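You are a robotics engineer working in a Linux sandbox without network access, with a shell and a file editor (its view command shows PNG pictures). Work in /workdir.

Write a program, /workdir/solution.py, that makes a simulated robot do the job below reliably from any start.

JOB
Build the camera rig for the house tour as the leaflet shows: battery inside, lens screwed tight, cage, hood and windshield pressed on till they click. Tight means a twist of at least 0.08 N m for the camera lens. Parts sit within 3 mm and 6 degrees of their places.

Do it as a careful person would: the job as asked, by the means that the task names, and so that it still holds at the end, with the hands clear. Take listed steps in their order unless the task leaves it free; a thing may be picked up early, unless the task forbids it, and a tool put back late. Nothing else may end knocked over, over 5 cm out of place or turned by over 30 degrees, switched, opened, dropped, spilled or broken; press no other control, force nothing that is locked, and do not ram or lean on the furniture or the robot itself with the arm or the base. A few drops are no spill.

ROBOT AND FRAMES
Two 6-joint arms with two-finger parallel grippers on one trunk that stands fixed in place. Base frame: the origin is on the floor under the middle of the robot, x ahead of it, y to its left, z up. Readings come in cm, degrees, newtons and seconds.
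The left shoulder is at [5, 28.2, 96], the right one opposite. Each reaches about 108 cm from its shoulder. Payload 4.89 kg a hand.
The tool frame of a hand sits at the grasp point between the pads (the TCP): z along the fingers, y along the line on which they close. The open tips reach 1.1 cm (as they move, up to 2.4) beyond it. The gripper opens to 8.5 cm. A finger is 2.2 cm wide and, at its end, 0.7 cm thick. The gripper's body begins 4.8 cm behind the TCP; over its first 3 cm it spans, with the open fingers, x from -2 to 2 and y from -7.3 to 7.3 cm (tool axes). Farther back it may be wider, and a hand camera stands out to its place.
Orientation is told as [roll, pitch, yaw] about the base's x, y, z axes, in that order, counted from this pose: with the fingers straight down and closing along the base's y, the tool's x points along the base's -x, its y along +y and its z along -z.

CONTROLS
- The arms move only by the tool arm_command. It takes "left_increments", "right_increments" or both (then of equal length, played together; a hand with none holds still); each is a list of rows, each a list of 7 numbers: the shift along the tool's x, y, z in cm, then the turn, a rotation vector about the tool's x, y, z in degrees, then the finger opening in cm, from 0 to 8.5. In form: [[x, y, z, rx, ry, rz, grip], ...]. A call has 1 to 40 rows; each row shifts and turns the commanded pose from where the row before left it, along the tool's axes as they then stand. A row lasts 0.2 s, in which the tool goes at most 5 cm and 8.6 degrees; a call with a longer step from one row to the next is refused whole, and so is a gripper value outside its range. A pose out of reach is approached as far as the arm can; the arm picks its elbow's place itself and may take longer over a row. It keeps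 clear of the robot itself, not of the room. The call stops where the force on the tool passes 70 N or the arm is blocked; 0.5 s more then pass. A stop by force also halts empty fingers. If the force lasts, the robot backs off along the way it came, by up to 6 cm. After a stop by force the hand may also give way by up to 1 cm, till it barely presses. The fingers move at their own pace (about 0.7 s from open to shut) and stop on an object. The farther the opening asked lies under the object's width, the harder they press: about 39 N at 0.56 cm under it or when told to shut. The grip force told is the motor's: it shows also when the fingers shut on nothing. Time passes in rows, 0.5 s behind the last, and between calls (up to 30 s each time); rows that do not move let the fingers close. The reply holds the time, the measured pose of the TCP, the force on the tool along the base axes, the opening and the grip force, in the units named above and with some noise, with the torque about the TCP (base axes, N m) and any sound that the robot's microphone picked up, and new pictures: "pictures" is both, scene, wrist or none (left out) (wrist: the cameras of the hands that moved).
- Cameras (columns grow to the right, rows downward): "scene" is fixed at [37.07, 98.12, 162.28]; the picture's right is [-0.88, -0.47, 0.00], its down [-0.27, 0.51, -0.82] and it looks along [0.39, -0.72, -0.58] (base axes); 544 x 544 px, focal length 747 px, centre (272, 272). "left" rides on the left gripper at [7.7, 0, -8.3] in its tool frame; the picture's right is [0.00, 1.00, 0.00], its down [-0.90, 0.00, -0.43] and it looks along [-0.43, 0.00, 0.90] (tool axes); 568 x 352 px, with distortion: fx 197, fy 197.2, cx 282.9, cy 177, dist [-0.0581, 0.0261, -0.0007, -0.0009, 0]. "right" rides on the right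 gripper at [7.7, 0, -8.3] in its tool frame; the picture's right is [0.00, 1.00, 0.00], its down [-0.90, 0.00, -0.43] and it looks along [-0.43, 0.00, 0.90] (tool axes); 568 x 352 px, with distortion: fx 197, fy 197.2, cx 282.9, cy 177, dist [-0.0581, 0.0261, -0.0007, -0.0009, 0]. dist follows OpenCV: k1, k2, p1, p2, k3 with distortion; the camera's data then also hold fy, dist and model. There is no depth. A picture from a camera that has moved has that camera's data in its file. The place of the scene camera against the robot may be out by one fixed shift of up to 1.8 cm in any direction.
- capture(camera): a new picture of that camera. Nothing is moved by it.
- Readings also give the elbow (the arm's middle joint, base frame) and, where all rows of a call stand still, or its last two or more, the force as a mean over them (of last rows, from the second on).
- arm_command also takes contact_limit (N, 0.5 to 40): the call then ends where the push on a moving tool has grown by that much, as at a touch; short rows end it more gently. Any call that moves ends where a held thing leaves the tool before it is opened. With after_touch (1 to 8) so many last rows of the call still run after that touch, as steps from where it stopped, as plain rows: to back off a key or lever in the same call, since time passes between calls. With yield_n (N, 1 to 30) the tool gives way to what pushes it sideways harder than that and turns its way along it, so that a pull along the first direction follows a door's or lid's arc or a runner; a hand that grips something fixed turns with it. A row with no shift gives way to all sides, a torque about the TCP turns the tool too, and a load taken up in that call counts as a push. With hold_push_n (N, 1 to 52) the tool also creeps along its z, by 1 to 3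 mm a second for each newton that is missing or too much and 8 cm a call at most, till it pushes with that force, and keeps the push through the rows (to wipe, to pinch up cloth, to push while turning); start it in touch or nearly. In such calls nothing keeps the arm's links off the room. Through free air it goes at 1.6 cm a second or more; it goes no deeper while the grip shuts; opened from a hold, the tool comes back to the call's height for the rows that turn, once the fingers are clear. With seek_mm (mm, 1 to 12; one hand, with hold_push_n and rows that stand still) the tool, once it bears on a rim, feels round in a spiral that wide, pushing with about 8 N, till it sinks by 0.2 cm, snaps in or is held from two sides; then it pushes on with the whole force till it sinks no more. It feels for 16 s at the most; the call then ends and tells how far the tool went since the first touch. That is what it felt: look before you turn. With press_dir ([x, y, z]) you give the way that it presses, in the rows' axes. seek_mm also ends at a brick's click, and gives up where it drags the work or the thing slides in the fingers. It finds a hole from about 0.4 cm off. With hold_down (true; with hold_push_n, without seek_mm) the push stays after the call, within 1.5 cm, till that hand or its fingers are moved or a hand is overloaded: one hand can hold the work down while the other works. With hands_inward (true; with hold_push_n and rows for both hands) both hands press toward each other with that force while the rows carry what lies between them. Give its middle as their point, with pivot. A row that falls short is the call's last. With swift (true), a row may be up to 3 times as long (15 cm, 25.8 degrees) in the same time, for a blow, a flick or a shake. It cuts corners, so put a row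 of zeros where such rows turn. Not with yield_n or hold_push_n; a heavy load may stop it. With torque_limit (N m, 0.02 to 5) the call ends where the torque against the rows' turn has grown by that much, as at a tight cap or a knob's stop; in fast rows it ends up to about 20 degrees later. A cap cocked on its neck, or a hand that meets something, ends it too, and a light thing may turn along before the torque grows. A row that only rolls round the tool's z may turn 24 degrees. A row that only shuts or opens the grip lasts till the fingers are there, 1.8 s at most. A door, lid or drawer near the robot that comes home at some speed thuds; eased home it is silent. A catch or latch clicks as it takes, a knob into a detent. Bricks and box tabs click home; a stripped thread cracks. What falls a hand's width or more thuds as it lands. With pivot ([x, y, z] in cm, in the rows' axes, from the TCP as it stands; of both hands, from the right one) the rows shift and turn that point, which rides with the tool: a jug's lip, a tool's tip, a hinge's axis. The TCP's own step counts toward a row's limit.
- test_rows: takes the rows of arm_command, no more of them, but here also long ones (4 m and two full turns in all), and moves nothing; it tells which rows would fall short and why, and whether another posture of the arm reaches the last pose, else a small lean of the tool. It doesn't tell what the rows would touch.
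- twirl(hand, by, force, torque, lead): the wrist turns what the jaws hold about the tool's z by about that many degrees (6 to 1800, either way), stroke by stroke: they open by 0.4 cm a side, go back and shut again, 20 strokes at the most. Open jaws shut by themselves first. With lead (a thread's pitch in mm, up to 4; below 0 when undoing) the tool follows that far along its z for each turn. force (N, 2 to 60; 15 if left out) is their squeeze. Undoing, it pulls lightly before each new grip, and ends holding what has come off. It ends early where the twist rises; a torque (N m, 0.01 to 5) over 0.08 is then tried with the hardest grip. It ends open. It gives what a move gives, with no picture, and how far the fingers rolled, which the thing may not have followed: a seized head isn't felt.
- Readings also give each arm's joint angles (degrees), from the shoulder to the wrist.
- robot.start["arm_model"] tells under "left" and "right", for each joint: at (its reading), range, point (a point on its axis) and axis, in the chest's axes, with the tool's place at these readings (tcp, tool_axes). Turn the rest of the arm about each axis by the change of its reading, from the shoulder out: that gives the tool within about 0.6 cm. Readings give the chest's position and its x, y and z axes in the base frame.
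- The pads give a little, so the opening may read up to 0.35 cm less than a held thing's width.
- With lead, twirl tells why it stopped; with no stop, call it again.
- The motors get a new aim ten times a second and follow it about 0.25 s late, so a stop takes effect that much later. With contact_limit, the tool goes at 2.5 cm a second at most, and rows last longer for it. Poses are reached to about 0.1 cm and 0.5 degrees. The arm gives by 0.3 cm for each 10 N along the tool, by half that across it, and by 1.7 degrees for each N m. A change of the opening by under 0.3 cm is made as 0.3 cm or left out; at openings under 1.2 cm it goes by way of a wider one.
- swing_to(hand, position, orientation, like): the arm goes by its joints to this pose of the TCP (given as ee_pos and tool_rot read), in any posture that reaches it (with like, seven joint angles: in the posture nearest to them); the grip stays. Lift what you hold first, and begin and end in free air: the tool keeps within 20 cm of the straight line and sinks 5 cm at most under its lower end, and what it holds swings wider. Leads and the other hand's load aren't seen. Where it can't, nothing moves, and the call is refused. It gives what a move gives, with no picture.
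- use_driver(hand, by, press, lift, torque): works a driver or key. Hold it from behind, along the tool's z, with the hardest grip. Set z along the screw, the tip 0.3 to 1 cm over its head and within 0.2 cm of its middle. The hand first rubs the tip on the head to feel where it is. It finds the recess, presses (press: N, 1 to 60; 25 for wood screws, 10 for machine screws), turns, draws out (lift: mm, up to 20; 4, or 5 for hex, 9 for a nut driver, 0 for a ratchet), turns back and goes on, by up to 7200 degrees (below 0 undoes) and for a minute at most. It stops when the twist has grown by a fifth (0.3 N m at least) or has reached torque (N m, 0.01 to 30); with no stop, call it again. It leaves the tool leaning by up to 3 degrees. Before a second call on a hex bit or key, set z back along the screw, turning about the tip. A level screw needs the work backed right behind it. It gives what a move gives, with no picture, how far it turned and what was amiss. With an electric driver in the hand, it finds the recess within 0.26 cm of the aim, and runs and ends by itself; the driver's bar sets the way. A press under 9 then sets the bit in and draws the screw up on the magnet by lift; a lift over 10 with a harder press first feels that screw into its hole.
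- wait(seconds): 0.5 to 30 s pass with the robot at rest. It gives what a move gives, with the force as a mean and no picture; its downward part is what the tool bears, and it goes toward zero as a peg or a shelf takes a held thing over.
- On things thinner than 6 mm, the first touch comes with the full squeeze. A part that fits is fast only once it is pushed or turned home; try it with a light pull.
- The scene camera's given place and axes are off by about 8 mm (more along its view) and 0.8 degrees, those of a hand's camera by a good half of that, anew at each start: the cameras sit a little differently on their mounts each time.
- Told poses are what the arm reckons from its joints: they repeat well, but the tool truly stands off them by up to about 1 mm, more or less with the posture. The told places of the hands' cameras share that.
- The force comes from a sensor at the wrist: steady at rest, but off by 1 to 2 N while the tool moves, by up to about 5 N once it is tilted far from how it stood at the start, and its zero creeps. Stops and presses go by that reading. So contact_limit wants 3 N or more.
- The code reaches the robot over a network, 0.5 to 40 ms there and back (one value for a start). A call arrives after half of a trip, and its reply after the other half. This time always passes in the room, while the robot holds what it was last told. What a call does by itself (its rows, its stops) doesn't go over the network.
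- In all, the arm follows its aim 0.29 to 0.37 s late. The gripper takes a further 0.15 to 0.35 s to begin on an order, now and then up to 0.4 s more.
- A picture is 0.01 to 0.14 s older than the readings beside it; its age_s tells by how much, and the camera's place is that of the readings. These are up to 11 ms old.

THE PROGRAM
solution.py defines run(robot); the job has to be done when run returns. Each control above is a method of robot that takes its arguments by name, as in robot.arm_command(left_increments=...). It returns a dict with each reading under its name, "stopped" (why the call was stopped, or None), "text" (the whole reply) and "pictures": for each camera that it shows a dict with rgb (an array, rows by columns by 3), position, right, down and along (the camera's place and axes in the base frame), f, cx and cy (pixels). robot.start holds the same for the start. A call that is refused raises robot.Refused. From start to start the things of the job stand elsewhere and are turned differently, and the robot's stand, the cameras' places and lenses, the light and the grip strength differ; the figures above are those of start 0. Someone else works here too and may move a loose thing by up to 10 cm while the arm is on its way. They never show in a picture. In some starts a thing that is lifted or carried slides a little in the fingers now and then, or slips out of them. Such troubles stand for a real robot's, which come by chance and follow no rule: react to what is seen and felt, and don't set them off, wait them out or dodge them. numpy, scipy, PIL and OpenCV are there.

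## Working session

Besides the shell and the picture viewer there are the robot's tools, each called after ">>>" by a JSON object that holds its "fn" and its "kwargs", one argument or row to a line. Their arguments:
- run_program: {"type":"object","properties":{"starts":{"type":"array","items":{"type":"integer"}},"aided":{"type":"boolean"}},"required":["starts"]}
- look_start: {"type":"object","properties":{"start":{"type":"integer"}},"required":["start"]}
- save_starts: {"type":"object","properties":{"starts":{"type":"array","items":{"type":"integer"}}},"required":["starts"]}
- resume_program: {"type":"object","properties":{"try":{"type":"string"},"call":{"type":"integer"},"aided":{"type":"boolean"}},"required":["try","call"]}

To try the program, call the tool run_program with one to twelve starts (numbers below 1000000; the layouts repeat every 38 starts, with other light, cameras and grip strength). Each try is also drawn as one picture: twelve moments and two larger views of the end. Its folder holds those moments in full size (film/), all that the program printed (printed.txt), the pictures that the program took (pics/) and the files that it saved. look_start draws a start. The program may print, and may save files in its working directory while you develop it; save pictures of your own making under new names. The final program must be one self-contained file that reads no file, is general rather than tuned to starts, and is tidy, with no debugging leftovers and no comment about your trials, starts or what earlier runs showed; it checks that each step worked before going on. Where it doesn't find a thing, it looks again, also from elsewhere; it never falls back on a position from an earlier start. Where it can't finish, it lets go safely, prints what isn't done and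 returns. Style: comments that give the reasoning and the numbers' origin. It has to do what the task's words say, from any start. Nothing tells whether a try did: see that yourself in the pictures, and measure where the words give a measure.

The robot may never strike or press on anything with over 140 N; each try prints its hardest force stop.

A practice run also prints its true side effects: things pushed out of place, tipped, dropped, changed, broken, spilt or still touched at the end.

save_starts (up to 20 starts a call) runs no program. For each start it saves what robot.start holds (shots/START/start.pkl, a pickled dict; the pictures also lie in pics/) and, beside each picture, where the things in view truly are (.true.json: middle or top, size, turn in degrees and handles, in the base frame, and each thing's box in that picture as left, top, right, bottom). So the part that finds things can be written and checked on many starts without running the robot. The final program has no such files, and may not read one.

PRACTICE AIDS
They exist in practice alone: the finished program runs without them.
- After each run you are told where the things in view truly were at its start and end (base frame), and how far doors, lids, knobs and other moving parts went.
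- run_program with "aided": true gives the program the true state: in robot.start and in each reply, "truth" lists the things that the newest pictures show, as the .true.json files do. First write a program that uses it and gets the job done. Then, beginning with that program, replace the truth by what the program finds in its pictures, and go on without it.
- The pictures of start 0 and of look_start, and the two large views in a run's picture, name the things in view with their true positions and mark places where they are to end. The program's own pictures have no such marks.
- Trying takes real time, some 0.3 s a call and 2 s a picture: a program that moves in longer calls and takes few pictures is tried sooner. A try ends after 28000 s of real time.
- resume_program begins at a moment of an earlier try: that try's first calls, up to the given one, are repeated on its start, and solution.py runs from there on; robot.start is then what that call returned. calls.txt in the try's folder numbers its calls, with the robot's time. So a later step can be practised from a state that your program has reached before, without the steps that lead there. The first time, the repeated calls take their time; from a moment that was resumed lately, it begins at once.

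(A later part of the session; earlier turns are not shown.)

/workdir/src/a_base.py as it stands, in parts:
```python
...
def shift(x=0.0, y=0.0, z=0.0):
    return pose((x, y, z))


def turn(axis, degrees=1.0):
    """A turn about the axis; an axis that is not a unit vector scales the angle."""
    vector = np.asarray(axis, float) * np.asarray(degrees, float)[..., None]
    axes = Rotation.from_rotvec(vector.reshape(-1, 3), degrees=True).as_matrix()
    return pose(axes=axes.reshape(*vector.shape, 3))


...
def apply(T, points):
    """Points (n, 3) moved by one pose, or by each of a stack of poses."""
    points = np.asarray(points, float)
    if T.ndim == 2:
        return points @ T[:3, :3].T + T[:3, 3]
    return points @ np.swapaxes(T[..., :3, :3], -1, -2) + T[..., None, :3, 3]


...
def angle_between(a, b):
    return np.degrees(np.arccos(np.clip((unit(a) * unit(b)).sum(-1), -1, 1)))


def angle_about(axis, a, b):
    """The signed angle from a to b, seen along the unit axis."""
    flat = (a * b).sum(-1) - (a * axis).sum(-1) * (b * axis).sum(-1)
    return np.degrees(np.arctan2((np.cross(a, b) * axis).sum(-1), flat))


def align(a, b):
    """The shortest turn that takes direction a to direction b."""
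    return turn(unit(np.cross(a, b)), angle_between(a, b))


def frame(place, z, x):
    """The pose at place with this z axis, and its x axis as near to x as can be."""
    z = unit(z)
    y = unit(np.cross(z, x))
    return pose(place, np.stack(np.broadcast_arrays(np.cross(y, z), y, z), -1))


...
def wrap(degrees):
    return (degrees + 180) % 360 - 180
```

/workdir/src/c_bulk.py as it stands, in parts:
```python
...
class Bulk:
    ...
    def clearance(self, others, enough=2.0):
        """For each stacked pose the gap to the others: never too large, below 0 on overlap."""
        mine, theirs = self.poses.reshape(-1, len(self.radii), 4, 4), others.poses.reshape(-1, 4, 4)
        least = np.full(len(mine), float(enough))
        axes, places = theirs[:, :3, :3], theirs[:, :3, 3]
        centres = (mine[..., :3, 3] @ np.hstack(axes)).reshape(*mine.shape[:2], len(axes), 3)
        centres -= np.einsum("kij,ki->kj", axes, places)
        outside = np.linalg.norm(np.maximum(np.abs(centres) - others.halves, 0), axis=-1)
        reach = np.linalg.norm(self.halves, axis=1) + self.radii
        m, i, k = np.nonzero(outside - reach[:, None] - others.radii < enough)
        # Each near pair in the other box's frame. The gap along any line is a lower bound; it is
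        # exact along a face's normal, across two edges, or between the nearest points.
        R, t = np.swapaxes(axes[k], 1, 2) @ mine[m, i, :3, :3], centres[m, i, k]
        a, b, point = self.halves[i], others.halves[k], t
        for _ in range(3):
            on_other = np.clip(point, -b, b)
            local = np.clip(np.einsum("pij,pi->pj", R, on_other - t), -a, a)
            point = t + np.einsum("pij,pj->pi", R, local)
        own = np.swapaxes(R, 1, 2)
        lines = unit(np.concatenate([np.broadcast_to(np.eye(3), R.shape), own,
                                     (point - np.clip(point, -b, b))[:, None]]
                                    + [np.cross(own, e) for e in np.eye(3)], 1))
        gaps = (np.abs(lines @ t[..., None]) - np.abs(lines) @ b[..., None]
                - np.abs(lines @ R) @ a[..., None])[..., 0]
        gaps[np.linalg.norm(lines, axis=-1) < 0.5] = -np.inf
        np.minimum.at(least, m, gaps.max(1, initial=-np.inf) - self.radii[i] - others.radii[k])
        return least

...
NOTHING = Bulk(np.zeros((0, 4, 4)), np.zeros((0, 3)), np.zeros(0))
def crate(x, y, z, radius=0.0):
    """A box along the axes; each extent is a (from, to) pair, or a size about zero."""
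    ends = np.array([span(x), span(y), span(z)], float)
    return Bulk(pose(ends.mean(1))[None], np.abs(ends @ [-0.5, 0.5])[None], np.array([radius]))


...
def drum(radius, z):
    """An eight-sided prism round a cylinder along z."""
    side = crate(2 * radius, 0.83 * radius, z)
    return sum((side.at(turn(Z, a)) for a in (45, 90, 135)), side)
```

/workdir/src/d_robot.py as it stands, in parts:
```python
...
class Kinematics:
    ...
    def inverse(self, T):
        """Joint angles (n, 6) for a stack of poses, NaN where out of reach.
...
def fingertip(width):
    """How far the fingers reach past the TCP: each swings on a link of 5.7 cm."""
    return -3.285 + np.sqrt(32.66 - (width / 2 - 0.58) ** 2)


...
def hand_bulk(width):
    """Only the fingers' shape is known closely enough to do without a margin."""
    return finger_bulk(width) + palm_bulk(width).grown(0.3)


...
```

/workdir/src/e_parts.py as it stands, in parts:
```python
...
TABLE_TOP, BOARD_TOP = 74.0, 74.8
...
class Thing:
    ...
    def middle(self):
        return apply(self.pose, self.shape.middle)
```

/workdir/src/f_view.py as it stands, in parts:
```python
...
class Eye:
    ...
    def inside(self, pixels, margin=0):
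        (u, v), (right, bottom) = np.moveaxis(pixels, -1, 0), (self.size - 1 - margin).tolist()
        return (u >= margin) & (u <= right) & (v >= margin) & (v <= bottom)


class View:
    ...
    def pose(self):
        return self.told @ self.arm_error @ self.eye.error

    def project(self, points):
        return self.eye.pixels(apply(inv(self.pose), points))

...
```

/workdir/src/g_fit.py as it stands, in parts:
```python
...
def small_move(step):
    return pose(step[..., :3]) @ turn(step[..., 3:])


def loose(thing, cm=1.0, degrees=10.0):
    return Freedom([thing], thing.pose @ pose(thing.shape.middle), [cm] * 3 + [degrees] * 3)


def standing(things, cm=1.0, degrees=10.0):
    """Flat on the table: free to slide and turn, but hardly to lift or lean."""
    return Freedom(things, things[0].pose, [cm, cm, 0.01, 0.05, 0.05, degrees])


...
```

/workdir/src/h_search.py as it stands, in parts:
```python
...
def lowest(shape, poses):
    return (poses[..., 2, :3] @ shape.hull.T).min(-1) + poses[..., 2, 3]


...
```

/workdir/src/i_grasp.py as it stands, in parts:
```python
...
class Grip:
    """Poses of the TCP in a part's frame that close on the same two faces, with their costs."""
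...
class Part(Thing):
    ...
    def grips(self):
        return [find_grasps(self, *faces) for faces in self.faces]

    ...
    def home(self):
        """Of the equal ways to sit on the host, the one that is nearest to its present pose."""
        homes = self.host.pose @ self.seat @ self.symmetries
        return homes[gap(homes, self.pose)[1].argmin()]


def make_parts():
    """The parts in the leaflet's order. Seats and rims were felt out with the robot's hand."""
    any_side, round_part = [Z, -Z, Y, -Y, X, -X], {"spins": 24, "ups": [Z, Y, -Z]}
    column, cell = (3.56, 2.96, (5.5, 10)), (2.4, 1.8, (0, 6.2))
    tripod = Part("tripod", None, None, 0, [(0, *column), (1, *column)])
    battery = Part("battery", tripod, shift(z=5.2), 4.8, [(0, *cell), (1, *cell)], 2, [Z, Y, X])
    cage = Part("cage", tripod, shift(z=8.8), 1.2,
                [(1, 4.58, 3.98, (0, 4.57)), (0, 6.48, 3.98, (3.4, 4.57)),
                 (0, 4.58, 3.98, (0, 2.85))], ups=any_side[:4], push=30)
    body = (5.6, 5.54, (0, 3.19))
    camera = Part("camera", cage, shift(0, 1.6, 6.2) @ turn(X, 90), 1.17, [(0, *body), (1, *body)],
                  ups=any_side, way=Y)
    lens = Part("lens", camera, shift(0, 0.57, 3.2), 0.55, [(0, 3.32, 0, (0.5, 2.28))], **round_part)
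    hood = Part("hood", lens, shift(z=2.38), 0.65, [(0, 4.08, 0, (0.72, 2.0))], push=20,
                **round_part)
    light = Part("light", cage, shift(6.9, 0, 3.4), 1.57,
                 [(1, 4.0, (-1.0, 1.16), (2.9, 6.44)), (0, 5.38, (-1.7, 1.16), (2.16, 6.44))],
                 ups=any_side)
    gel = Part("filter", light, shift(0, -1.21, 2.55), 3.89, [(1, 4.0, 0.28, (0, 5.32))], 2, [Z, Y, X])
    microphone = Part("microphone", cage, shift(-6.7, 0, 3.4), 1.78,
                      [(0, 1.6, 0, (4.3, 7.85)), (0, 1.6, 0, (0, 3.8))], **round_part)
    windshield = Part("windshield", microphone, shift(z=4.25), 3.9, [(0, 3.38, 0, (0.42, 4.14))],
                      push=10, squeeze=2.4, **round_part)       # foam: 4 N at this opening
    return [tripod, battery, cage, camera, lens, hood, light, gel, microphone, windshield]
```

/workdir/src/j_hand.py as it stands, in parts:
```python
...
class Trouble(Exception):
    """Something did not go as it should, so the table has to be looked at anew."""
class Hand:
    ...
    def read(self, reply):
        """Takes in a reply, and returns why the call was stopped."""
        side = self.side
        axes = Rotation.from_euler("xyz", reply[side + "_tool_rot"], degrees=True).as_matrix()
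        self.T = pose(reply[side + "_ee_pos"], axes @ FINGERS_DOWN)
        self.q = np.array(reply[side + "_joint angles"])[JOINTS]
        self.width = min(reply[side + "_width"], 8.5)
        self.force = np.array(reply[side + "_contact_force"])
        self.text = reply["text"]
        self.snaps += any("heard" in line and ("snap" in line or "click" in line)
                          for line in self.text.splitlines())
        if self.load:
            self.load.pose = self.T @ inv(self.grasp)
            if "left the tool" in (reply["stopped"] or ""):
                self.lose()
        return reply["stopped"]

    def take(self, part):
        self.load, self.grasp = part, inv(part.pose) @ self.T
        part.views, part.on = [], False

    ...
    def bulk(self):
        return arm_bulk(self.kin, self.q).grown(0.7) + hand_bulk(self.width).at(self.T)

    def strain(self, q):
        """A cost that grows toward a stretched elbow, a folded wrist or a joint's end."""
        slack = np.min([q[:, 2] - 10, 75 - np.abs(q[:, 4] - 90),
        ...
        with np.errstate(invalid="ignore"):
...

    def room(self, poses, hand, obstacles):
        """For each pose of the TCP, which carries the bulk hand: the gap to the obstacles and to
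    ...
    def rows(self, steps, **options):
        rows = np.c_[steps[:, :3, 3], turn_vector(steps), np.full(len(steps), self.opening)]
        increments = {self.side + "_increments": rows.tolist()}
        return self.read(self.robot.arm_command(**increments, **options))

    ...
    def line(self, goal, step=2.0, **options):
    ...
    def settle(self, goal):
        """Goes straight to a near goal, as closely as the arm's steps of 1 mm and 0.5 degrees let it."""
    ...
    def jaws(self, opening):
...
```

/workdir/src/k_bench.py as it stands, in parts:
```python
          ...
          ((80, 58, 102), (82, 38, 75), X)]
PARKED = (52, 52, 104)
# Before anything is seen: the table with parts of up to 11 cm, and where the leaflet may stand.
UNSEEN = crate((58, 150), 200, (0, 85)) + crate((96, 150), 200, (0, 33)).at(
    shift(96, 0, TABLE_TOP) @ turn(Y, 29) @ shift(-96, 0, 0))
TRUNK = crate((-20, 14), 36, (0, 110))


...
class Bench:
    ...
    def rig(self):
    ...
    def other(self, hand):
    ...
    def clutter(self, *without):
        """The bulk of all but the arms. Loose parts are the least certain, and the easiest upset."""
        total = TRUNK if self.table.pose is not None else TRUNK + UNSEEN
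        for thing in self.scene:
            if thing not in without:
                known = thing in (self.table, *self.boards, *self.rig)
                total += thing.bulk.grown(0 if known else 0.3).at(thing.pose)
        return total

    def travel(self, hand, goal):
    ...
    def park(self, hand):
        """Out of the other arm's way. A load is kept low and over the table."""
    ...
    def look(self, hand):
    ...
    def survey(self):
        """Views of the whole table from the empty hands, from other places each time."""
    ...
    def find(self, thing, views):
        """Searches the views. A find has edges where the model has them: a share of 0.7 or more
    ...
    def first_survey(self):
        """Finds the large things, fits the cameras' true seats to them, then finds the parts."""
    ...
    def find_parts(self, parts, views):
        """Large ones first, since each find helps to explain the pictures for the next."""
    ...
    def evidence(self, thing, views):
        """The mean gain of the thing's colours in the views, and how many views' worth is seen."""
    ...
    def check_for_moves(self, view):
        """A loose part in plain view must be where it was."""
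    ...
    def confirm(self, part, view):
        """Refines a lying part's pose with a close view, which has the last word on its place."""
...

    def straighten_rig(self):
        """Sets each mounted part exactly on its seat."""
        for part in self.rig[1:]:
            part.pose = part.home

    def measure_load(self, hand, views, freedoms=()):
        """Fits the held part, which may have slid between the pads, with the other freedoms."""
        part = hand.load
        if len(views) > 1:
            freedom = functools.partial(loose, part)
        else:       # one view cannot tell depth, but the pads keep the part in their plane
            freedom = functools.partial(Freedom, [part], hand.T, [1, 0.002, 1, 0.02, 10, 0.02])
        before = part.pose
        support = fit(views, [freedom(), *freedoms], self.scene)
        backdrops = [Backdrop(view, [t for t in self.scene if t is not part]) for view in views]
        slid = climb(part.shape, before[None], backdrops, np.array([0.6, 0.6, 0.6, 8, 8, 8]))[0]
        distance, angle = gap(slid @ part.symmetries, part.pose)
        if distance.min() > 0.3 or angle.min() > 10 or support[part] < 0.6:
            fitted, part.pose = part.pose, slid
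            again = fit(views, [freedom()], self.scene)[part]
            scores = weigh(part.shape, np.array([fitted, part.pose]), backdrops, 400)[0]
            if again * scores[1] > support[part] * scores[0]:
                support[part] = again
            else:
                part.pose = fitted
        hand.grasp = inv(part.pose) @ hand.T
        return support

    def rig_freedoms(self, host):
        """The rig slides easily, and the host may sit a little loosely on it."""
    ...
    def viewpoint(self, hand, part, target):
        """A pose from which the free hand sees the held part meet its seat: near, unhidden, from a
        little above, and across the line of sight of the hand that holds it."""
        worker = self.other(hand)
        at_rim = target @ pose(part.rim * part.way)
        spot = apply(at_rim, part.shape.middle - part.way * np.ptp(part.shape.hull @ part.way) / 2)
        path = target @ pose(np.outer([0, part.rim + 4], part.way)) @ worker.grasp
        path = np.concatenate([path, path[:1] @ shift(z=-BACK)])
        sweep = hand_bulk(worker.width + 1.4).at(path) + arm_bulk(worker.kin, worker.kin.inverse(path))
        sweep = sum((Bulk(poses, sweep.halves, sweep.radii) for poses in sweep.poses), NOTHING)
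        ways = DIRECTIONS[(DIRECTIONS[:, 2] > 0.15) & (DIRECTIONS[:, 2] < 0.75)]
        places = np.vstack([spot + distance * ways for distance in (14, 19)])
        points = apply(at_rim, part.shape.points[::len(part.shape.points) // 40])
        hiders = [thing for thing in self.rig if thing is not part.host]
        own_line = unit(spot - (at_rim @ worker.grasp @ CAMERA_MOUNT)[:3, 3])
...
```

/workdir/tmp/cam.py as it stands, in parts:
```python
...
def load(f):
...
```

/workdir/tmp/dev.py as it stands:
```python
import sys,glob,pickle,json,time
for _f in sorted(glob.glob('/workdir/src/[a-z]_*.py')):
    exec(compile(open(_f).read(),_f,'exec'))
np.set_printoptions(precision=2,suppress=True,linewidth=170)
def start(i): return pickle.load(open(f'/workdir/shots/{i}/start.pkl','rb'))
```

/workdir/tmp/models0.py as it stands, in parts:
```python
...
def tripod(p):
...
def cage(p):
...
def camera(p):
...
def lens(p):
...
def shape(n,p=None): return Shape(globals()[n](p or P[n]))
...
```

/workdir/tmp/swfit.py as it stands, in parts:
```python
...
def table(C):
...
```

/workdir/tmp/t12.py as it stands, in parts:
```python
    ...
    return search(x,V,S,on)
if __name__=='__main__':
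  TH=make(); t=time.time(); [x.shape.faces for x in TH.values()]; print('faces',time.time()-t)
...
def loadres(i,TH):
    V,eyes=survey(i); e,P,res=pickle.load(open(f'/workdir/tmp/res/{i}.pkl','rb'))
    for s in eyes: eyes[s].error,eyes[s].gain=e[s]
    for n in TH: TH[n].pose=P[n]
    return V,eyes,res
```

```bash
cd /workdir; python - <<'E'
p='src/e_parts.py'; s=open(p).read()
s+='''
    def like(self, T, other):
        """Of the poses that look just like T, the one that is nearest to the other."""
        if len(self.symmetries) > 2:
            return frame(T[:3, 3], T[:3, 2], align(other[:3, 2], T[:3, 2])[:3, :3] @ other[:3, 0])
        return (T @ self.symmetries)[gap(T @ self.symmetries, other)[1].argmin()]
'''
open(p,'w').write(s)
p='src/i_grasp.py'; s=open(p).read()
s=s.replace('''        """Of the equal ways to sit on the host, the one that is nearest to its present pose."""
        homes = self.host.pose @ self.seat @ self.symmetries
        return homes[gap(homes, self.pose)[1].argmin()]
''','''        return self.like(self.host.pose @ self.seat, self.pose)
''')
s=s.replace("squeeze=2.4, **round_part)       # foam: 4 N at this opening","squeeze=2.3, **round_part)       # foam: 4 N at this opening")
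open(p,'w').write(s)
p='src/k_bench.py'; s=open(p).read()
s=s.replace('''        distance, angle = gap(slid @ part.symmetries, part.pose)
        if distance.min() > 0.3 or angle.min() > 10 or support[part] < 0.6:
            fitted, part.pose = part.pose, slid
''','''        slid = part.like(slid, before)
        distance, angle = gap(*np.array([slid, part.pose]) @ pose(part.shape.middle))
        if distance > 0.3 or angle > 8 or support[part] < 0.6:
            fitted, part.pose = part.pose, slid
''')
s=s.replace('''PARKED = (52, 52, 104)
''','''PARKED = (52, 52, 104)
BACK = 7.0          # how far the open hand comes in and leaves straight along its fingers
HOVER = 3.0         # how far over the table, or short of a rim, a carried part stops for a look
''')
s=s.replace("np.outer([0, part.rim + 4], part.way)","np.outer([0, part.rim + HOVER], part.way)")
s=s.replace('''    def straighten_rig(self):''','''    def take_stock(self):
        """A new survey, after which every thing is either seen where it is or counted as lost."""
        if self.table.pose is None:
            return self.first_survey()
        views = self.survey()

        def stays(thing, freedom):
            return (fit(views, [freedom], self.scene)[thing] > 0.5
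                    and self.evidence(thing, views)[0] > 0.3)

        for thing in (self.leaflet, *self.boards):
            if not stays(thing, standing([thing])):
                self.find(thing, views)
        if self.tripod not in self.loads and not stays(self.tripod, standing(self.rig)):
            self.find_rig(views)
        for part in self.rig[1:]:
            if not self.is_seated(part, views):
                part.on = part.fast = False
        lying = [part for part in self.parts[1:] if not part.on and part not in self.loads]
        for part in lying:
            part.views = [view for view in views if part.pose is not None
                          and view.eye.inside(view.project(part.middle))]
        self.find_parts([part for part in lying if part.pose is None
                         or not stays(part, loose(part))], views)

    def find_rig(self, views):
        """The tripod's legs look alike, so what it carries helps to tell how it is turned."""
        carried = {part: inv(self.tripod.pose) @ part.pose for part in self.rig}
        for part in carried:
            part.pose = None
        self.find(self.tripod, views)
        finds = []
        for T in self.tripod.pose @ turn(Z, [0, 120, 240]):
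            for part, offset in carried.items():
                part.pose = T @ offset
            support = fit(views, [standing(self.rig)], self.scene)
            finds.append((np.mean(list(support.values())), support[self.tripod], self.tripod.pose))
        _, support, T = max(finds, key=lambda find: find[0])
        for part, offset in carried.items():
            part.pose = T @ offset
        self.tripod.views = views
        if support < 0.5:
            raise Trouble("the tripod is not seen standing")

    def is_seated(self, part, views):
        """Whether the views show a mounted part within the job's 3 mm and 6 degrees of its seat.
        Once the cage is on, it hides the battery and keeps it in."""
        if part is self.battery and self.cage.on:
            return True
        rest = [other for other in self.rig if other is not part]
        support = fit(views, [standing(rest), loose(part, 0.3, 3)], self.scene)[part]
        distance, angle = gap(*np.array([part.pose, part.home]) @ pose(part.shape.middle))
        if part.host.on | (part.host is self.tripod) and support > 0.35 and distance < 0.3 and angle < 6:
            part.pose = part.home
            return True
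        return False

    def straighten_rig(self):''')
open(p,'w').write(s)
E
cat > src/l_plan.py <<'E'


# ----------------------------------------------------------------------------------------------
# Planning: where the rig is built, and by which grasps and resting places a part gets onto it
# ----------------------------------------------------------------------------------------------

# While lens and hood go on, the other hand holds the camera from above, across its sides. Its own
# camera then stands out in front and sees the mount.
HOLD = frame((0, 1.6, 1.6), -Y, Z)
REGRASP = 2.0       # the cost of setting a part down on the way, on the scale of the grasps' costs


class Planner(Bench):
    def rig_place(self):
        """Between the boards and facing the robot, so that a level hand can screw the lens on with
        its wrist clear of the table; and not over the parts that are picked up later."""
        xs, ys, yaws = np.meshgrid(np.arange(70, 88.0), np.arange(-12, 17.0), np.arange(-105, -59, 15))
        poses = pose(np.stack([xs, ys, 0 * xs + TABLE_TOP], -1)) @ turn(Z, yaws)
        poses = np.concatenate([poses.reshape(-1, 4, 4), [self.tripod.pose]])
        x, y, _ = poses[:, :3, 3].T
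        yaw = angle_about(Z, X, poses[:, :3, 0])
        later = sum((part.bulk.at(part.pose) for part in self.parts[3:] if part.pose is not None), TRUNK)
        feet = self.tripod.bulk.at(poses).clearance(self.clutter(self.table, self.tripod))
        shade = crate(19, (-6, 2), (0, 22)).at(poses).clearance(later, 8)
        cost = (((x - 79) / 6) ** 2 + (y / 12) ** 2 + (wrap(yaw + 85) / 20) ** 2
                + (8 - shade) ** 2 / 25 + 2 * (2 - feet) ** 2)
        cost[:-1] += 0.5 + 100 * (feet[:-1] < 0.3)      # a move has to be worth it
        return poses[cost.argmin()]

    def rests(self, part, spots=4):
        """Poses in which the part could be set down: at the roomiest spots near it, in every way."""
        xs, ys, zs = np.meshgrid(np.arange(62, 90, 1.5), np.arange(-50, 51, 1.5), (TABLE_TOP, BOARD_TOP))
        places = np.stack([xs, ys, zs], -1).reshape(-1, 3)
        radius = part.shape.radius + 0.3
        borne = np.zeros(len(places), bool)
        for thing, margin in ((self.table, radius + 3), *((board, radius) for board in self.boards)):
            local = apply(inv(thing.pose), places)
            borne |= ((np.abs(local[:, :2]) < thing.shape.high[:2] - margin).all(1)
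                      & (np.abs(local[:, 2] - 0.8 * (thing in self.boards)) < 0.4))
        places = places[borne]
        places = places[drum(radius, (0.3, 12)).at(pose(places)).clearance(self.clutter(part)) > 0.1]
        merit = crate(0, 0, (2, 20)).at(pose(places)).clearance(
            self.clutter(part, self.table, *self.boards), 13)
        merit -= 0.12 * np.linalg.norm(places - part.middle, axis=1)
        stances = part.stances
        if part.name == "filter":       # too thin to stand
            stances = stances[np.abs(stances[:, 2, 1]) > 0.9]
        if part is self.camera:         # not on its button, nor on its mount
            stances = stances[(stances[:, 2, 1] > -0.5) & (stances[:, 2, 2] > -0.5)]
        stances = stances[::2]
        stances = pose(-apply(stances, part.shape.middle[None])[:, 0] * [1, 1, 0]) @ stances
        stances[:, 2, 3] -= lowest(part.shape, stances)
        poses = []
        while len(poses) < spots * len(stances) and merit.max(initial=-np.inf) > -np.inf:
            best = places[merit.argmax()]
            poses += list(pose(best) @ stances)
            merit[np.linalg.norm(places - best, axis=1) < 10] = -np.inf
        return poses

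    def access(self, hand, part, grip, T, wanted, seated):
        """For each wanted grasp: the cost of gripping or letting go while the part is at T (infinite
        where it cannot be done), and which of the part's equal poses there is best for it."""
        places = T @ part.symmetries
        poses = places[:, None] @ grip.poses
        obstacles = self.clutter(part)
        lift = (part.rim + HOVER) * (T[:3, :3] @ part.way) if seated else HOVER * Z
        cost = np.where(wanted & (poses[..., 2, 2] < 0.1), 0.5 + 0.5 * poses[..., 2, 2], np.inf)
        if seated and part in (self.lens, self.hood):
            obstacles += hand_bulk(7).at(self.camera.pose @ HOLD @ shift(z=-2))
            askew = angle_between(grip.poses[:, :3, 2], -Z)
            cost += np.abs(poses[..., 2, 0]) + askew / 20       # the two cameras see crosswise
            if part is self.lens:       # it is twirled about the hand's axis
                cost[:, (askew > 3) | (np.hypot(*grip.poses[:, :2, 3].T) > 0.15)] = np.inf
                cost += hand.strain(hand.kin.inverse(poses @ turn(Z, CATCH))).reshape(cost.shape)
        cost += hand.strain(hand.kin.inverse(poses)).reshape(cost.shape)
        for moved, more in ((poses, NOTHING), (poses @ shift(z=-BACK / 2), NOTHING),
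                            (poses @ shift(z=-BACK), part.bulk.at(T)),
                            (pose(lift / 2) @ poses, NOTHING), (pose(lift) @ poses, NOTHING)):
            open_ = np.isfinite(cost)
            gaps = hand.room(moved[open_], grip.bulk, obstacles + more)
            cost[open_] += np.where(gaps > 0.1, 0.12 / np.maximum(gaps, 0.1) - 0.06, np.inf)
        return cost.min(0), places[cost.argmin(0)]

    def plan(self, part, goal):
        """The first leg of the cheapest way to bring the part to the goal: the hand, its Grip, the
        TCP's pose for picking up, the pose to take the part to, and whether that is the goal."""
        options = [(hand, grip) for hand in self.hands for grip in part.grips]
        options += [(hand, Grip(hand.width, hand.grasp[None], np.zeros(1)))
                    for hand in self.hands if hand.load is part]
        grasps = [(hand, grip, G) for hand, grip in options for G in grip.poses]
        holds = np.concatenate([grip.costs for _, grip in options])
        every, held = np.isfinite(holds), part in self.loads

        def access(T, wanted, seated=False):
            masks = np.split(wanted, np.cumsum([len(grip.poses) for _, grip in options]))
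            results = [self.access(hand, part, grip, T, mask, seated)
                       for (hand, grip), mask in zip(options, masks)]
            return [np.concatenate(column) for column in zip(*results)]

        if held:
            here, starts = np.r_[holds[:-1] + np.inf, 0], [part.pose] * len(holds)
        else:
            stuck = part.host and gap(part.pose, part.home)[0] < part.rim + 0.5
            here, starts = access(part.pose, every, stuck)
        there, ends = access(goal, every, part is not self.tripod)
        to_go, final = there, every
        if (here + holds + there).min() > (20 if held else 6):
            # Bellman-Ford over the resting places, for ways with up to three new grasps.
            rests = self.rests(part)
            found = [access(T, every) for T in rests]
            at_rest = np.array([cost for cost, _ in found] + [holds + np.inf])
            wobble = [0.3 * (apply(T, part.shape.middle)[2] - TABLE_TOP) for T in rests] + [0]
            for _ in range(3):
                via = at_rest + ((at_rest + holds + to_go).min(1) + REGRASP + wobble)[:, None]
                to_go = np.minimum(there, via.min(0))
            final = there <= to_go
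            ends = [end if last else found[r][1][g]
                    for g, (end, last, r) in enumerate(zip(ends, final, via.argmin(0)))]
        total = here + holds + to_go
        best = total.argmin()
        if np.isinf(total[best]):
            raise Trouble(f"no grasp brings the {part.name} to its place")
        hand, grip, G = grasps[best]
        return hand, grip, starts[best] @ G, ends[best], final[best]
E
cat > src/m_job.py <<'E'


# ----------------------------------------------------------------------------------------------
# The job
# ----------------------------------------------------------------------------------------------

CATCH = 90          # degrees that the lens is turned in one grip, for its thread to catch
# A socket takes a part that is up to 1.3 mm off. If it does not, these offsets are tried in turn.
NUDGES = [(0, 0), (0, 0)] + [(0.14 * np.cos(a), 0.14 * np.sin(a)) for a in np.radians(
    [0, 180, 60, 240, 120, 300])]


class Job(Planner):
    def pick(self, hand, part, grip, T):
        """Returns empty-handed if a close look calls for another plan."""
        self.park(self.other(hand))
        hand.jaws(grip.opening)
        self.travel(hand, T @ shift(z=-BACK))
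        before = part.pose
        self.confirm(part, self.look(hand))
        goal = part.like(part.pose, before) @ inv(before) @ T
        distance, angle = gap(goal, T)
        if distance > 0.5 or angle > 4:
            return
        stuck = part.host and gap(part.pose, part.home)[0] < part.rim + 0.5
        self.close_on(hand, part, goal, grip.width, part.squeeze)
        hand.take(part)
        lift = (part.rim + 1) * (part.pose[:3, :3] @ part.way) if stuck else HOVER * Z
        if hand.line(pose(lift) @ hand.T, 0.7, contact_limit=15):
            self.let_go(hand)
            raise Trouble(f"the {part.name} is caught on something")

    def close_on(self, hand, part, T, width, squeeze=0.0):
        opening = hand.opening
        hand.settle(T @ shift(z=1.5 - BACK))
        hand.line(T @ shift(z=-0.6), 0.5, contact_limit=6)
        hand.line(T, 0.2, contact_limit=6)
        if gap(hand.T, T)[0] < 0.3:
            hand.jaws(squeeze)
            # The pads give by up to 0.35 cm; the filter is thinner than that.
            if squeeze or max(width - 0.45, 0.12) < hand.width < width + 0.25:
                return
            hand.jaws(opening)
        hand.line(hand.T @ shift(z=-BACK), 1.0)
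        raise Trouble(f"the fingers did not close on the {part.name} as they should")

    def let_go(self, hand):
        part, hand.load = hand.load, None
        hand.jaws(min(max(hand.width, part.squeeze + 1.1 * (part.squeeze > 0)) + 1.4, 8.5))
        hand.line(hand.T @ shift(z=-BACK), 1.0, contact_limit=8)

    def put_down(self, hand, part, T):
        """Returns with the part still in hand if it has slid too far for this place."""
        self.park(self.other(hand))
        self.travel(hand, shift(z=HOVER) @ T @ hand.grasp)
        view = self.look(hand)
        self.check_for_moves(view)
        self.measure_load(hand, [view])
        if hand.room(shift(z=0.1) @ T @ hand.grasp[None], hand_bulk(hand.width), self.clutter(part)) < 0:
            return
        hand.settle(shift(z=0.7) @ T @ hand.grasp)
        hand.line(shift(z=-0.4) @ T @ hand.grasp, 0.12, contact_limit=3.5)
        if part.pose[2, 3] > T[2, 3] + 0.4:
            hand.line(shift(z=HOVER) @ hand.T)
            raise Trouble(f"something is in the way of setting the {part.name} down")
        self.let_go(hand)
        part.pose = T
        part.views = [self.look(hand)]

    def measure(self, hand):
        """Both cameras' view of the held part and of the rig that it is to go on."""
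        part = hand.load
        views = [self.look(h) for h in self.hands]
        freedoms = self.rig_freedoms(part.host)
        fit(views, freedoms[:1], self.scene, (5, 4, 3))
        support = self.measure_load(hand, views, freedoms)
        if support[part] < 0.4 or support[part.host] < 0.4:
            raise Trouble(f"the {part.name} and the {part.host.name} are not seen as they should be")

    def mount(self, hand, part, T):
        """Returns with the part still in hand if it has slid too far to go on."""
        helper, seat = self.other(hand), inv(part.host.pose) @ T

        def over_seat(height, nudge=(0, 0)):
            aside = frame((0, 0, 0), part.way, X)[:3, :2] @ nudge
            return part.host.pose @ seat @ pose(height * part.way + aside) @ hand.grasp

        self.park(helper)
        self.travel(hand, over_seat(part.rim + HOVER))
        try:
            if part in (self.lens, self.hood):
                helper.jaws(7.0)
                self.travel(helper, self.camera.pose @ HOLD @ shift(z=-BACK))
                self.measure(hand)
                self.close_on(helper, self.camera, self.camera.pose @ HOLD, 5.6)
            else:
                helper.jaws(8.5)
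                self.travel(helper, self.viewpoint(helper, part, T))
                self.measure(hand)
            if not self.insert(hand, part, over_seat):
                return
            self.let_go(hand)
            part.on = True
        finally:
            if hand.load:
                hand.line(pose((part.rim + HOVER - self.height(part)) * (T[:3, :3] @ part.way)) @ hand.T,
                          0.5, contact_limit=15)
            if helper.opening == 0:
                helper.jaws(7.0)
                helper.line(helper.T @ shift(z=-BACK), 1.0)
        part.pose = part.home
        if not self.is_seated(part, [self.look(h) for h in self.hands]):
            raise Trouble(f"the {part.name} does not sit as it should")

    def height(self, part):
        """How far a part still is from its seat."""
        return (inv(part.home) @ part.pose)[:3, 3] @ part.way

    def insert(self, hand, part, over_seat):
        """Feels the held part into its socket and fastens it."""
        # The light rig slides or rocks from about 10 N on; foam slides in the fingers from 6 N on.
        feel = 3.5 if part.squeeze else 7
        height = part.rim + 0.4
        for nudge in NUDGES:
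            if not self.can_seat(hand, part, over_seat(0.25)):
                return False
            hand.settle(over_seat(height))
            self.measure(hand)
            hand.settle(over_seat(height, nudge))
            snaps = hand.snaps
            hand.line(over_seat(-0.5, nudge), 0.13, contact_limit=feel)
            height = self.height(part)
            if height < 0.5:
                if part is self.lens:
                    part.fast = self.screw(hand)
                else:
                    if part.push and not part.squeeze and hand.snaps == snaps:
                        self.push(hand, part)
                    part.fast = not part.push or hand.snaps > snaps
                if part.fast or part not in (self.lens, self.hood):     # these two would fall off
                    return True
            # A part that is well in only eases off, to be centred anew.
            back = 0.3 if height < part.rim - 0.6 else part.rim + 0.4 - height
            hand.line(pose(back * (part.home[:3, :3] @ part.way)) @ hand.T, 0.2, contact_limit=15)
            height += back
        raise Trouble(f"the {part.name} does not go on")

    def can_seat(self, hand, part, T):
        tilted, aside = angle_between(hand.grasp[:3, 2], -Z), np.hypot(*hand.grasp[:2, 3])
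        if part is self.lens and (tilted > 4 or aside > 0.2):
            return False
        return hand.room(T[None], hand_bulk(hand.width), self.clutter(part))[0] > 0

    def push(self, hand, part):
        """Slowly, so that the force overshoots its limit by 3 N at most."""
        inward = -part.home[:3, :3] @ part.way
        hand.line(pose((0.8 + part.push / 20) * inward) @ hand.T, 0.06, contact_limit=part.push)

    def screw(self, hand):
        """Turns the lens till it is tight; False if its thread does not catch."""
        start = hand.T
        hand.rows(np.array([turn(Z, CATCH / 9)] * 9), hold_push_n=5)
        if not hand.line(hand.T @ shift(z=-0.7), 0.08, contact_limit=4):
            hand.settle(start @ shift(z=-0.7))
            return False
        hand.rows(np.array([np.eye(4)] * 4), hold_push_n=4)
        self.lens.pose, self.lens.on, hand.load = self.lens.home, True, None
        for _ in range(6):      # the thread is three turns of 1 mm; 0.08 N m are asked for
            stopped = hand.read(hand.robot.twirl(hand=hand.side, by=360, force=20, torque=0.15, lead=1))
            hand.opening = hand.width
            if "torque asked for" in hand.text:
                return True
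        raise Trouble("the lens does not get tight")

    def press(self, part):
        """Presses the cage (in its tray) or the windshield home with the shut fingertips."""
        top = 3.4 if part is self.cage else part.shape.high[2]
        leans = turn(np.array([X, X, X, Y, Y]), [0, 15, -15, 15, -15])
        tips = leans[:, None] @ turn(Z, [0, 90, 180, 270]) @ pose(-fingertip(0) * -Z, FINGERS_DOWN)
        over = (part.pose @ shift(z=top + 3) @ tips).reshape(-1, 4, 4)
        costs = [np.where(hand.room(over, hand_bulk(0), self.clutter()) > 1.5, over[:, 2, 2], np.inf)
                 + hand.strain(hand.kin.inverse(over)) + (hand.opening == 8.5) for hand in self.hands]
        side, best = np.unravel_index(np.argmin(costs), np.shape(costs))
        hand = self.hands[side]
        self.park(self.other(hand))
        hand.jaws(0)
        self.travel(hand, over[best])
        before = part.pose
        if fit([self.look(hand)], [standing(self.rig)], self.scene, (5, 4, 3, 2, 1.5, 1))[part] < 0.35:
            raise Trouble(f"the {part.name} is not where it was")
        over, snaps = part.pose @ inv(before) @ over[best], hand.snaps
        hand.settle(shift(z=-2) @ over)
        for force in (1, 1.3, 1.6):
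            if hand.snaps == snaps:
                hand.line(shift(z=-4 - part.push / 20) @ over, 0.06, contact_limit=min(force * part.push, 40))
        hand.line(over, 0.5)
        part.fast = hand.snaps > snaps
        if not part.fast:
            raise Trouble(f"the {part.name} does not click")

    def advance(self, part):
        """One move toward having the part in its place."""
        if part.pose is None:
            raise Trouble(f"the {part.name} is not found")
        if part.on:
            return self.press(part)
        goal = self.rig_place() if part is self.tripod else part.host.pose @ part.seat
        if part is self.tripod and part not in self.loads and np.allclose(goal, part.pose):
            part.on = part.fast = True
            return
        hand, grip, T, end, final = self.plan(part, goal)
        if hand.load is not part:
            self.pick(hand, part, grip, T)
        elif final and part.host:
            self.mount(hand, part, end)
        else:
            self.put_down(hand, part, end)
            part.on = part.fast = final and not hand.load

    def undone(self):
        return [part for part in self.parts if not part.fast]

    def finish(self):
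        for hand in self.hands:
            self.park(hand)


def run(robot):
    job, troubles, informed = Job(robot), 0, False
    for _ in range(80):
        try:
            if not informed:
                job.take_stock()
                informed = True
            if not job.undone():
                break
            job.advance(job.undone()[0])
        except Trouble as why:
            print(f"Looking again, since {why}.")
            troubles, informed = troubles + 1, False
            if troubles > 3:
                break
    job.finish()
    print("Not done: " + ", ".join(part.name for part in job.undone()) if job.undone() else "Done.")
E
```

```text
(no output)
```

```bash
cd /workdir/tmp; cat > dry.py <<'E'
from dev import *
import dev, traceback
class Fake:
    class Refused(Exception): pass
    def __init__(s,i): s.start=start(i); s.hands={}; s.calls=0; s.rows=0
    def reply(s,h,T,w):
        r={'stopped':None,'text':''}; q=h.kin.inverse(T)[0]; assert not np.isnan(q).any()
        r[h.side+'_ee_pos']=T[:3,3]; r[h.side+'_tool_rot']=Rotation.from_matrix(T[:3,:3]@FINGERS_DOWN).as_euler('xyz',degrees=True)
        r[h.side+'_joint angles']=np.insert(q,2,0); r[h.side+'_width']=w; r[h.side+'_contact_force']=[0,0,0]; return r
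    def arm_command(s,**k):
        side='left' if 'left_increments' in k else 'right'; h=s.hands[side]; T=h.T; s.calls+=1
        for r in k[side+'_increments']:
            r=np.array(r); assert np.linalg.norm(r[:3])<=5 and (np.linalg.norm(r[3:6])<=8.6 or abs(r[5])<=24),r; T=T@small_move(r[:6]); s.rows+=1
        return s.reply(h,T,max(r[6],getattr(h,'stop',0)))
GR={}
class Dry(Job):
    def __init__(s,i,P=None):
        s.robot=Fake(i); Job.__init__(s,s.robot); s.robot.hands={h.side:h for h in s.hands}; s.log=[]
        P=P or pickle.load(open(f'/workdir/tmp/res/{i}.pkl','rb'))[1]
        for t in [s.table,s.leaflet,*s.boards,*s.parts]: t.pose=P[t.name]
        for p in s.parts: p.grips=GR.setdefault(p.name,GR.get(p.name) or p.grips)
    def look(s,h): return None
    def confirm(s,*a): pass
    def check_for_moves(s,*a): pass
    def measure_load(s,*a): pass
    def measure(s,*a): pass
    def is_seated(s,*a): return True
    def close_on(s,hand,part,T,width,squeeze=0): hand.line(T); hand.stop=width; hand.jaws(squeeze); hand.stop=width
    def let_go(s,hand): hand.stop=0; Job.let_go(s,hand)
    def insert(s,hand,part,over):
        assert s.can_seat(hand,part,over(.25)); hand.line(over(0)); part.fast=not part.squeeze
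        o=s.other(hand)
        if part is s.lens:
            R=hand.T@turn(Z,np.arange(0,360,15)); s.log.append('[roll %.1f]'%hand_bulk(4.2).at(R).clearance(s.clutter(part,s.camera)+o.bulk(),5).min())
        s.log.append('%s@%.0f'%(part.name[:3],angle_between(hand.grasp[:3,2],-part.way))+'/%.1f'%hand.room(hand.T[None],hand_bulk(hand.width),s.clutter(part)+o.bulk())[0])
        return True
    def put_down(s,hand,part,T):
        s.travel(hand,shift(z=HOVER)@T@hand.grasp); hand.line(T@hand.grasp); s.let_go(hand); part.pose=T
        s.log.append('DOWN(%s %s %.0f,%.0f up%s yaw%.0f)'%(hand.side[0],part.name[:3],*T[:2,3],T[2,:3].round().astype(int),angle_about(Z,X,T[:3,0])))
dev.fit=lambda v,f,*a,**k:{t:1 for x in f for t in x.things}
if __name__=='__main__':
  for i in map(int,sys.argv[1:]):
    j=Dry(i); t0=time.time(); n=0
    try:
        while j.undone() and n<40:
            p=j.undone()[0]; n+=1
            if p.on: p.fast=True; j.hands[0].stop=j.hands[1].stop=0
            try: j.advance(p)
            except Trouble as e:
                if 'click' not in str(e): raise
                p.fast=True
    except Trouble as e: j.log.append('TROUBLE %s: %s'%(p.name,e))
    except Exception: j.log.append(traceback.format_exc()[-900:])
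    print(i,'%.0fs'%(time.time()-t0),j.robot.calls,j.robot.rows,' '.join(j.log),flush=True)
E
OMP_NUM_THREADS=1 timeout 550 python dry.py 0 20
```

```text
0 7s 50 327 DOWN(l tri 86,4 up[0 0 1] yaw-120) DOWN(r tri 79,0 up[0 0 1] yaw-90) bat@30/0.2 TROUBLE cage: the left arm finds no free way
20 5s 8 47 TROUBLE tripod: the left arm finds no free way
```

```bash
cd /workdir/tmp; cat > t25.py <<'E'
from dry import *
orig=Hand.route
def route(s,goal,obs):
    try: return orig(s,goal,obs)
    except Trouble:
        hand=hand_bulk(s.width)
        if s.load: hand+=s.load.bulk.at(inv(s.grasp))
        ends=np.array([s.T,goal]); print('load',s.load and s.load.name,'spare',s.room(ends,hand,obs),ends[:,:3,3],s.kin.inverse(ends))
        for t in j.scene: print(t.name,s.room(ends,hand,t.bulk.at(t.pose)),end='; ')
        print('other',s.room(ends,hand,j.other(s).bulk()))
        raise
Hand.route=route
for i in (0,20):
    j=Dry(i)
    try:
        for k in range(12): j.advance(j.undone()[0])
    except Trouble as e: print(e)
E
python t25.py
```

```text
load cage spare [2.   0.23] [[93.1  33.45 80.55]
 [79.    0.12 89.72]] [[  0.66  72.1   24.04  90.78 104.02 112.16]
 [ 16.5   49.89  56.45 110.69  75.63 -72.95]]
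table [2. 2.]; leaflet [2. 2.]; left board [2. 2.]; right board [2. 2.]; tripod [2. 2.]; battery [2.  1.6]; cage [-2.85  2.  ]; camera [2. 2.]; lens [2. 2.]; hood [2. 2.]; light [2. 2.]; filter [2. 2.]; microphone [2. 2.]; windshield [2. 2.]; other [2. 2.]
the left arm finds no free way
load tripod spare [0.35 0.7 ] [[73.74 -3.38 85.09]
 [73.94  1.6  84.69]] [[ 16.1   46.41  76.27 133.66  61.86 112.36]
 [ 14.66  60.15  41.2   79.02  69.43  40.55]]
table [2. 2.]; leaflet [2. 2.]; left board [2. 2.]; right board [2. 2.]; tripod [-4.   -3.12]; battery [2. 2.]; cage [2. 2.]; camera [2. 2.]; lens [2. 2.]; hood [2. 2.]; light [2. 2.]; filter [2. 2.]; microphone [2. 2.]; windshield [2. 2.]; other [2. 2.]
the left arm finds no free way
```

```bash
cd /workdir; python - <<'E'
p='src/k_bench.py'; s=open(p).read()
s=s.replace("TRUNK = crate((-20, 14), 36, (0, 110))\n","").replace("total = TRUNK if self.table.pose is not None else TRUNK + UNSEEN","total = UNSEEN if self.table.pose is None else NOTHING")
open(p,'w').write(s)
p='src/l_plan.py'; s=open(p).read()
s=s.replace("if part.pose is not None), TRUNK)","if part.pose is not None), NOTHING)")
open(p,'w').write(s)
p='src/c_bulk.py'; s=open(p).read()
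s=s.replace("centres = (mine[..., :3, 3] @ np.hstack(axes)).reshape(*mine.shape[:2], len(axes), 3)","centres = mine[..., :3, 3] @ np.swapaxes(axes, 0, 1).reshape(3, -1)\n        centres = centres.reshape(*mine.shape[:2], len(axes), 3)")
open(p,'w').write(s)
E
cd tmp; export OMP_NUM_THREADS=1; (timeout 550 python dry.py $(seq 0 11) > o1.txt 2>&1 & timeout 550 python dry.py $(seq 12 23) > o2.txt 2>&1; wait); cat o1.txt o2.txt
```

```text
0 13s 56 425 DOWN(l tri 79,0 up[0 0 1] yaw-90) bat@0/0.2 cag@0/0.6 cam@30/0.8 TROUBLE lens: no grasp brings the lens to its place
1 16s 59 424 DOWN(r tri 79,0 up[0 0 1] yaw-90) bat@0/0.2 cag@0/0.6 cam@75/1.2 TROUBLE lens: no grasp brings the lens to its place
2 16s 59 429 DOWN(r tri 79,-2 up[0 0 1] yaw-90) bat@0/0.2 cag@30/2.0 cam@45/0.4 TROUBLE lens: no grasp brings the lens to its place
3 12s 56 396 DOWN(l tri 79,12 up[0 0 1] yaw-90) bat@0/0.2 cag@0/0.6 cam@75/1.2 TROUBLE lens: no grasp brings the lens to its place
4 26s 66 461 DOWN(l tri 79,0 up[0 0 1] yaw-90) DOWN(l bat 72,14 up[0 0 1] yaw180) bat@0/0.2 cag@0/0.6 cam@75/1.2 TROUBLE lens: no grasp brings the lens to its place
5 19s 61 447 DOWN(r tri 80,-2 up[0 0 1] yaw-90) bat@0/0.2 cag@0/0.6 cam@75/1.2 TROUBLE lens: no grasp brings the lens to its place
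6 15s 56 364 DOWN(l tri 81,3 up[0 0 1] yaw-75) bat@0/0.2 cag@0/0.6 cam@75/1.2 TROUBLE lens: no grasp brings the lens to its place
7 20s 67 444 DOWN(l tri 80,0 up[0 0 1] yaw-90) bat@0/0.2 DOWN(l cag 78,34 up[0 0 1] yaw0) cag@0/0.6 cam@75/1.2 TROUBLE lens: no grasp brings the lens to its place
8 18s 45 334 bat@0/0.2 cag@0/0.6 cam@30/0.8 TROUBLE lens: no grasp brings the lens to its place
9 15s 59 422 DOWN(r tri 79,0 up[0 0 1] yaw-90) bat@0/0.2 cag@0/0.6 cam@75/1.2 TROUBLE lens: no grasp brings the lens to its place
10 15s 59 389 DOWN(r tri 79,0 up[0 0 1] yaw-90) bat@15/0.2 cag@0/0.6 cam@30/0.8 TROUBLE lens: no grasp brings the lens to its place
11 18s 61 448 DOWN(r tri 79,-2 up[0 0 1] yaw-90) bat@45/0.3 cag@30/0.6 cam@75/1.2 TROUBLE lens: no grasp brings the lens to its place
12 12s 56 415 DOWN(l tri 79,2 up[0 0 1] yaw-90) bat@15/0.2 cag@0/0.6 cam@75/1.2 TROUBLE lens: no grasp brings the lens to its place
13 15s 56 381 DOWN(l tri 81,4 up[0 0 1] yaw-90) bat@60/0.2 cag@0/0.6 cam@60/2.0 TROUBLE lens: no grasp brings the lens to its place
14 16s 56 405 DOWN(l tri 79,0 up[0 0 1] yaw-90) bat@45/0.2 cag@0/0.6 cam@75/1.2 TROUBLE lens: no grasp brings the lens to its place
15 14s 56 391 DOWN(l tri 79,3 up[0 0 1] yaw-90) bat@0/0.2 cag@0/0.6 cam@75/1.2 TROUBLE lens: no grasp brings the lens to its place
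16 33s 58 425 DOWN(l bat 68,6 up[0 0 1] yaw90) bat@0/0.2 cag@0/0.6 cam@30/0.8 TROUBLE lens: no grasp brings the lens to its place
17 53s 91 584 DOWN(l tri 79,3 up[0 0 1] yaw-90) bat@0/0.2 DOWN(r cag 72,-44 up[0 1 0] yaw0) DOWN(r cag 72,-47 up[0 0 1] yaw180) cag@0/0.6 DOWN(l cam 89,50 up[0 0 1] yaw60) cam@30/0.8 TROUBLE lens: no grasp brings the lens to its place
18 14s 56 385 DOWN(l tri 82,3 up[0 0 1] yaw-75) bat@0/0.2 cag@15/0.6 cam@75/1.2 TROUBLE lens: no grasp brings the lens to its place
19 15s 56 361 DOWN(l tri 81,3 up[0 0 1] yaw-90) bat@0/0.2 cag@0/0.6 cam@30/0.8 TROUBLE lens: no grasp brings the lens to its place
20 12s 56 415 DOWN(l tri 79,4 up[0 0 1] yaw-90) bat@0/0.2 cag@0/0.6 cam@60/0.3 TROUBLE lens: no grasp brings the lens to its place
21 13s 56 391 DOWN(l tri 72,3 up[0 0 1] yaw-90) bat@0/0.2 cag@0/0.6 cam@60/2.0 TROUBLE lens: no grasp brings the lens to its place
22 18s 56 357 DOWN(l tri 79,8 up[0 0 1] yaw-90) bat@0/0.2 cag@0/0.6 cam@75/1.2 TROUBLE lens: no grasp brings the lens to its place
23 16s 59 410 DOWN(r tri 79,0 up[0 0 1] yaw-90) bat@15/0.2 cag@0/0.6 cam@75/1.2 TROUBLE lens: no grasp brings the lens to its place
```

```bash
cd /workdir/tmp; cat > t25.py <<'E'
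from dry import *
j=Dry(20)
for k in range(8): j.advance(j.undone()[0])
print(j.log); p=j.lens; g=p.grips[0]; ask=angle_between(g.poses[:,:3,2],-Z); k=np.flatnonzero(ask<3); print(g.poses[k,:3,3],g.costs[k])
T=p.host.pose@p.seat
for h in j.hands:
  for kk in k[:3]:
    P=T@p.symmetries[::2]@g.poses[kk]; print(h.side,kk); 
    print(h.kin.inverse(P)[0],h.strain(h.kin.inverse(P)))
    print(h.room(P,g.bulk,j.clutter(p))); print(h.room(P,g.bulk,hand_bulk(7).at(j.camera.pose @ HOLD @ shift(z=-2))))
    print(h.room(P@shift(z=-7),g.bulk,j.clutter(p)))
E
python t25.py
```

```text
['DOWN(l tri 79,4 up[0 0 1] yaw-90)', 'bat@0/0.2', 'cag@0/0.6', 'cam@60/0.3']
[[ 0.   -0.35  3.31]
 [ 0.   -0.35  3.11]
 [ 0.   -0.35  2.61]
 [ 0.   -0.35  2.31]
 [-0.    0.35  3.31]
 [-0.    0.35  3.11]
 [-0.    0.35  2.61]
 [-0.    0.35  2.31]] [0.99 0.84 0.61 0.57 0.99 0.84 0.61 0.57]
left 124
[nan nan nan nan nan nan] [ inf 0.07 0.04 0.03 0.03 0.03 0.04 0.04 0.04 0.04 0.04 0.07]
[-inf 0.47 0.47 0.6  0.47 0.47 0.69 0.47 0.47 0.6  0.47 0.47]
[-inf 1.84 1.9  2.   2.   1.84 1.78 1.84 2.   2.   1.9  1.84]
[-inf 2.   2.   2.   1.86 2.   2.   2.   2.   2.   2.   2.  ]
left 125
[nan nan nan nan nan nan] [ inf 0.07 0.03 0.03 0.03 0.03 0.03 0.04 0.04 0.04 0.04 0.07]
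[-inf 0.27 0.27 0.4  0.27 0.27 0.58 0.27 0.27 0.4  0.27 0.27]
[-inf 1.66 1.73 2.   2.   1.66 1.59 1.66 2.   2.   1.73 1.66]
[-inf 2.   2.   2.   1.89 2.   2.   2.   2.   2.   2.   2.  ]
left 126
[nan nan nan nan nan nan] [ inf 0.07 0.03 0.03 0.03 0.03 0.03 0.03 0.03 0.03 0.03 0.07]
[ -inf -0.04 -0.1  -0.1  -0.1   0.07  0.29  0.07 -0.1  -0.1  -0.1  -0.04]
[-inf 1.25 1.34 2.   1.79 1.25 1.15 1.25 1.79 2.   1.34 1.25]
[-inf 2.   2.   2.   1.95 2.   2.   2.   2.   2.   2.   2.  ]
right 124
[nan nan nan nan nan nan] [ inf 0.07 0.01 0.01 0.01 0.01 0.01 0.01 0.01 0.01 0.01 0.07]
[-inf 0.47 0.47 0.6  0.47 0.47 0.69 0.47 0.47 0.6  0.47 0.47]
[-inf 1.84 1.9  2.   2.   1.84 1.78 1.44 1.34 2.   1.9  1.84]
[-inf 2.   2.   2.   2.   2.   2.   0.62 0.57 1.66 2.   2.  ]
right 125
[nan nan nan nan nan nan] [ inf 0.07 0.01 0.01 0.01 0.01 0.01 0.01 0.01 0.01 0.01 0.07]
[-inf 0.27 0.27 0.4  0.27 0.27 0.58 0.27 0.27 0.4  0.27 0.27]
[-inf 1.66 1.73 2.   2.   1.66 1.59 1.46 1.36 2.   1.73 1.66]
[-inf 2.   2.   2.   2.   2.   2.   0.64 0.6  1.7  2.   2.  ]
right 126
[nan nan nan nan nan nan] [ inf 0.07 0.01 0.01 0.01 0.01 0.01 0.01 0.01 0.01 0.01 0.07]
[ -inf -0.04 -0.1  -0.1  -0.1   0.07  0.29  0.07 -0.1  -0.1  -0.1  -0.04]
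[-inf 1.25 1.34 2.   1.79 1.25 1.15 1.25 1.41 2.   1.34 1.25]
[-inf 2.   2.   2.   2.   2.   2.   0.71 0.66 1.8  2.   2.  ]
```

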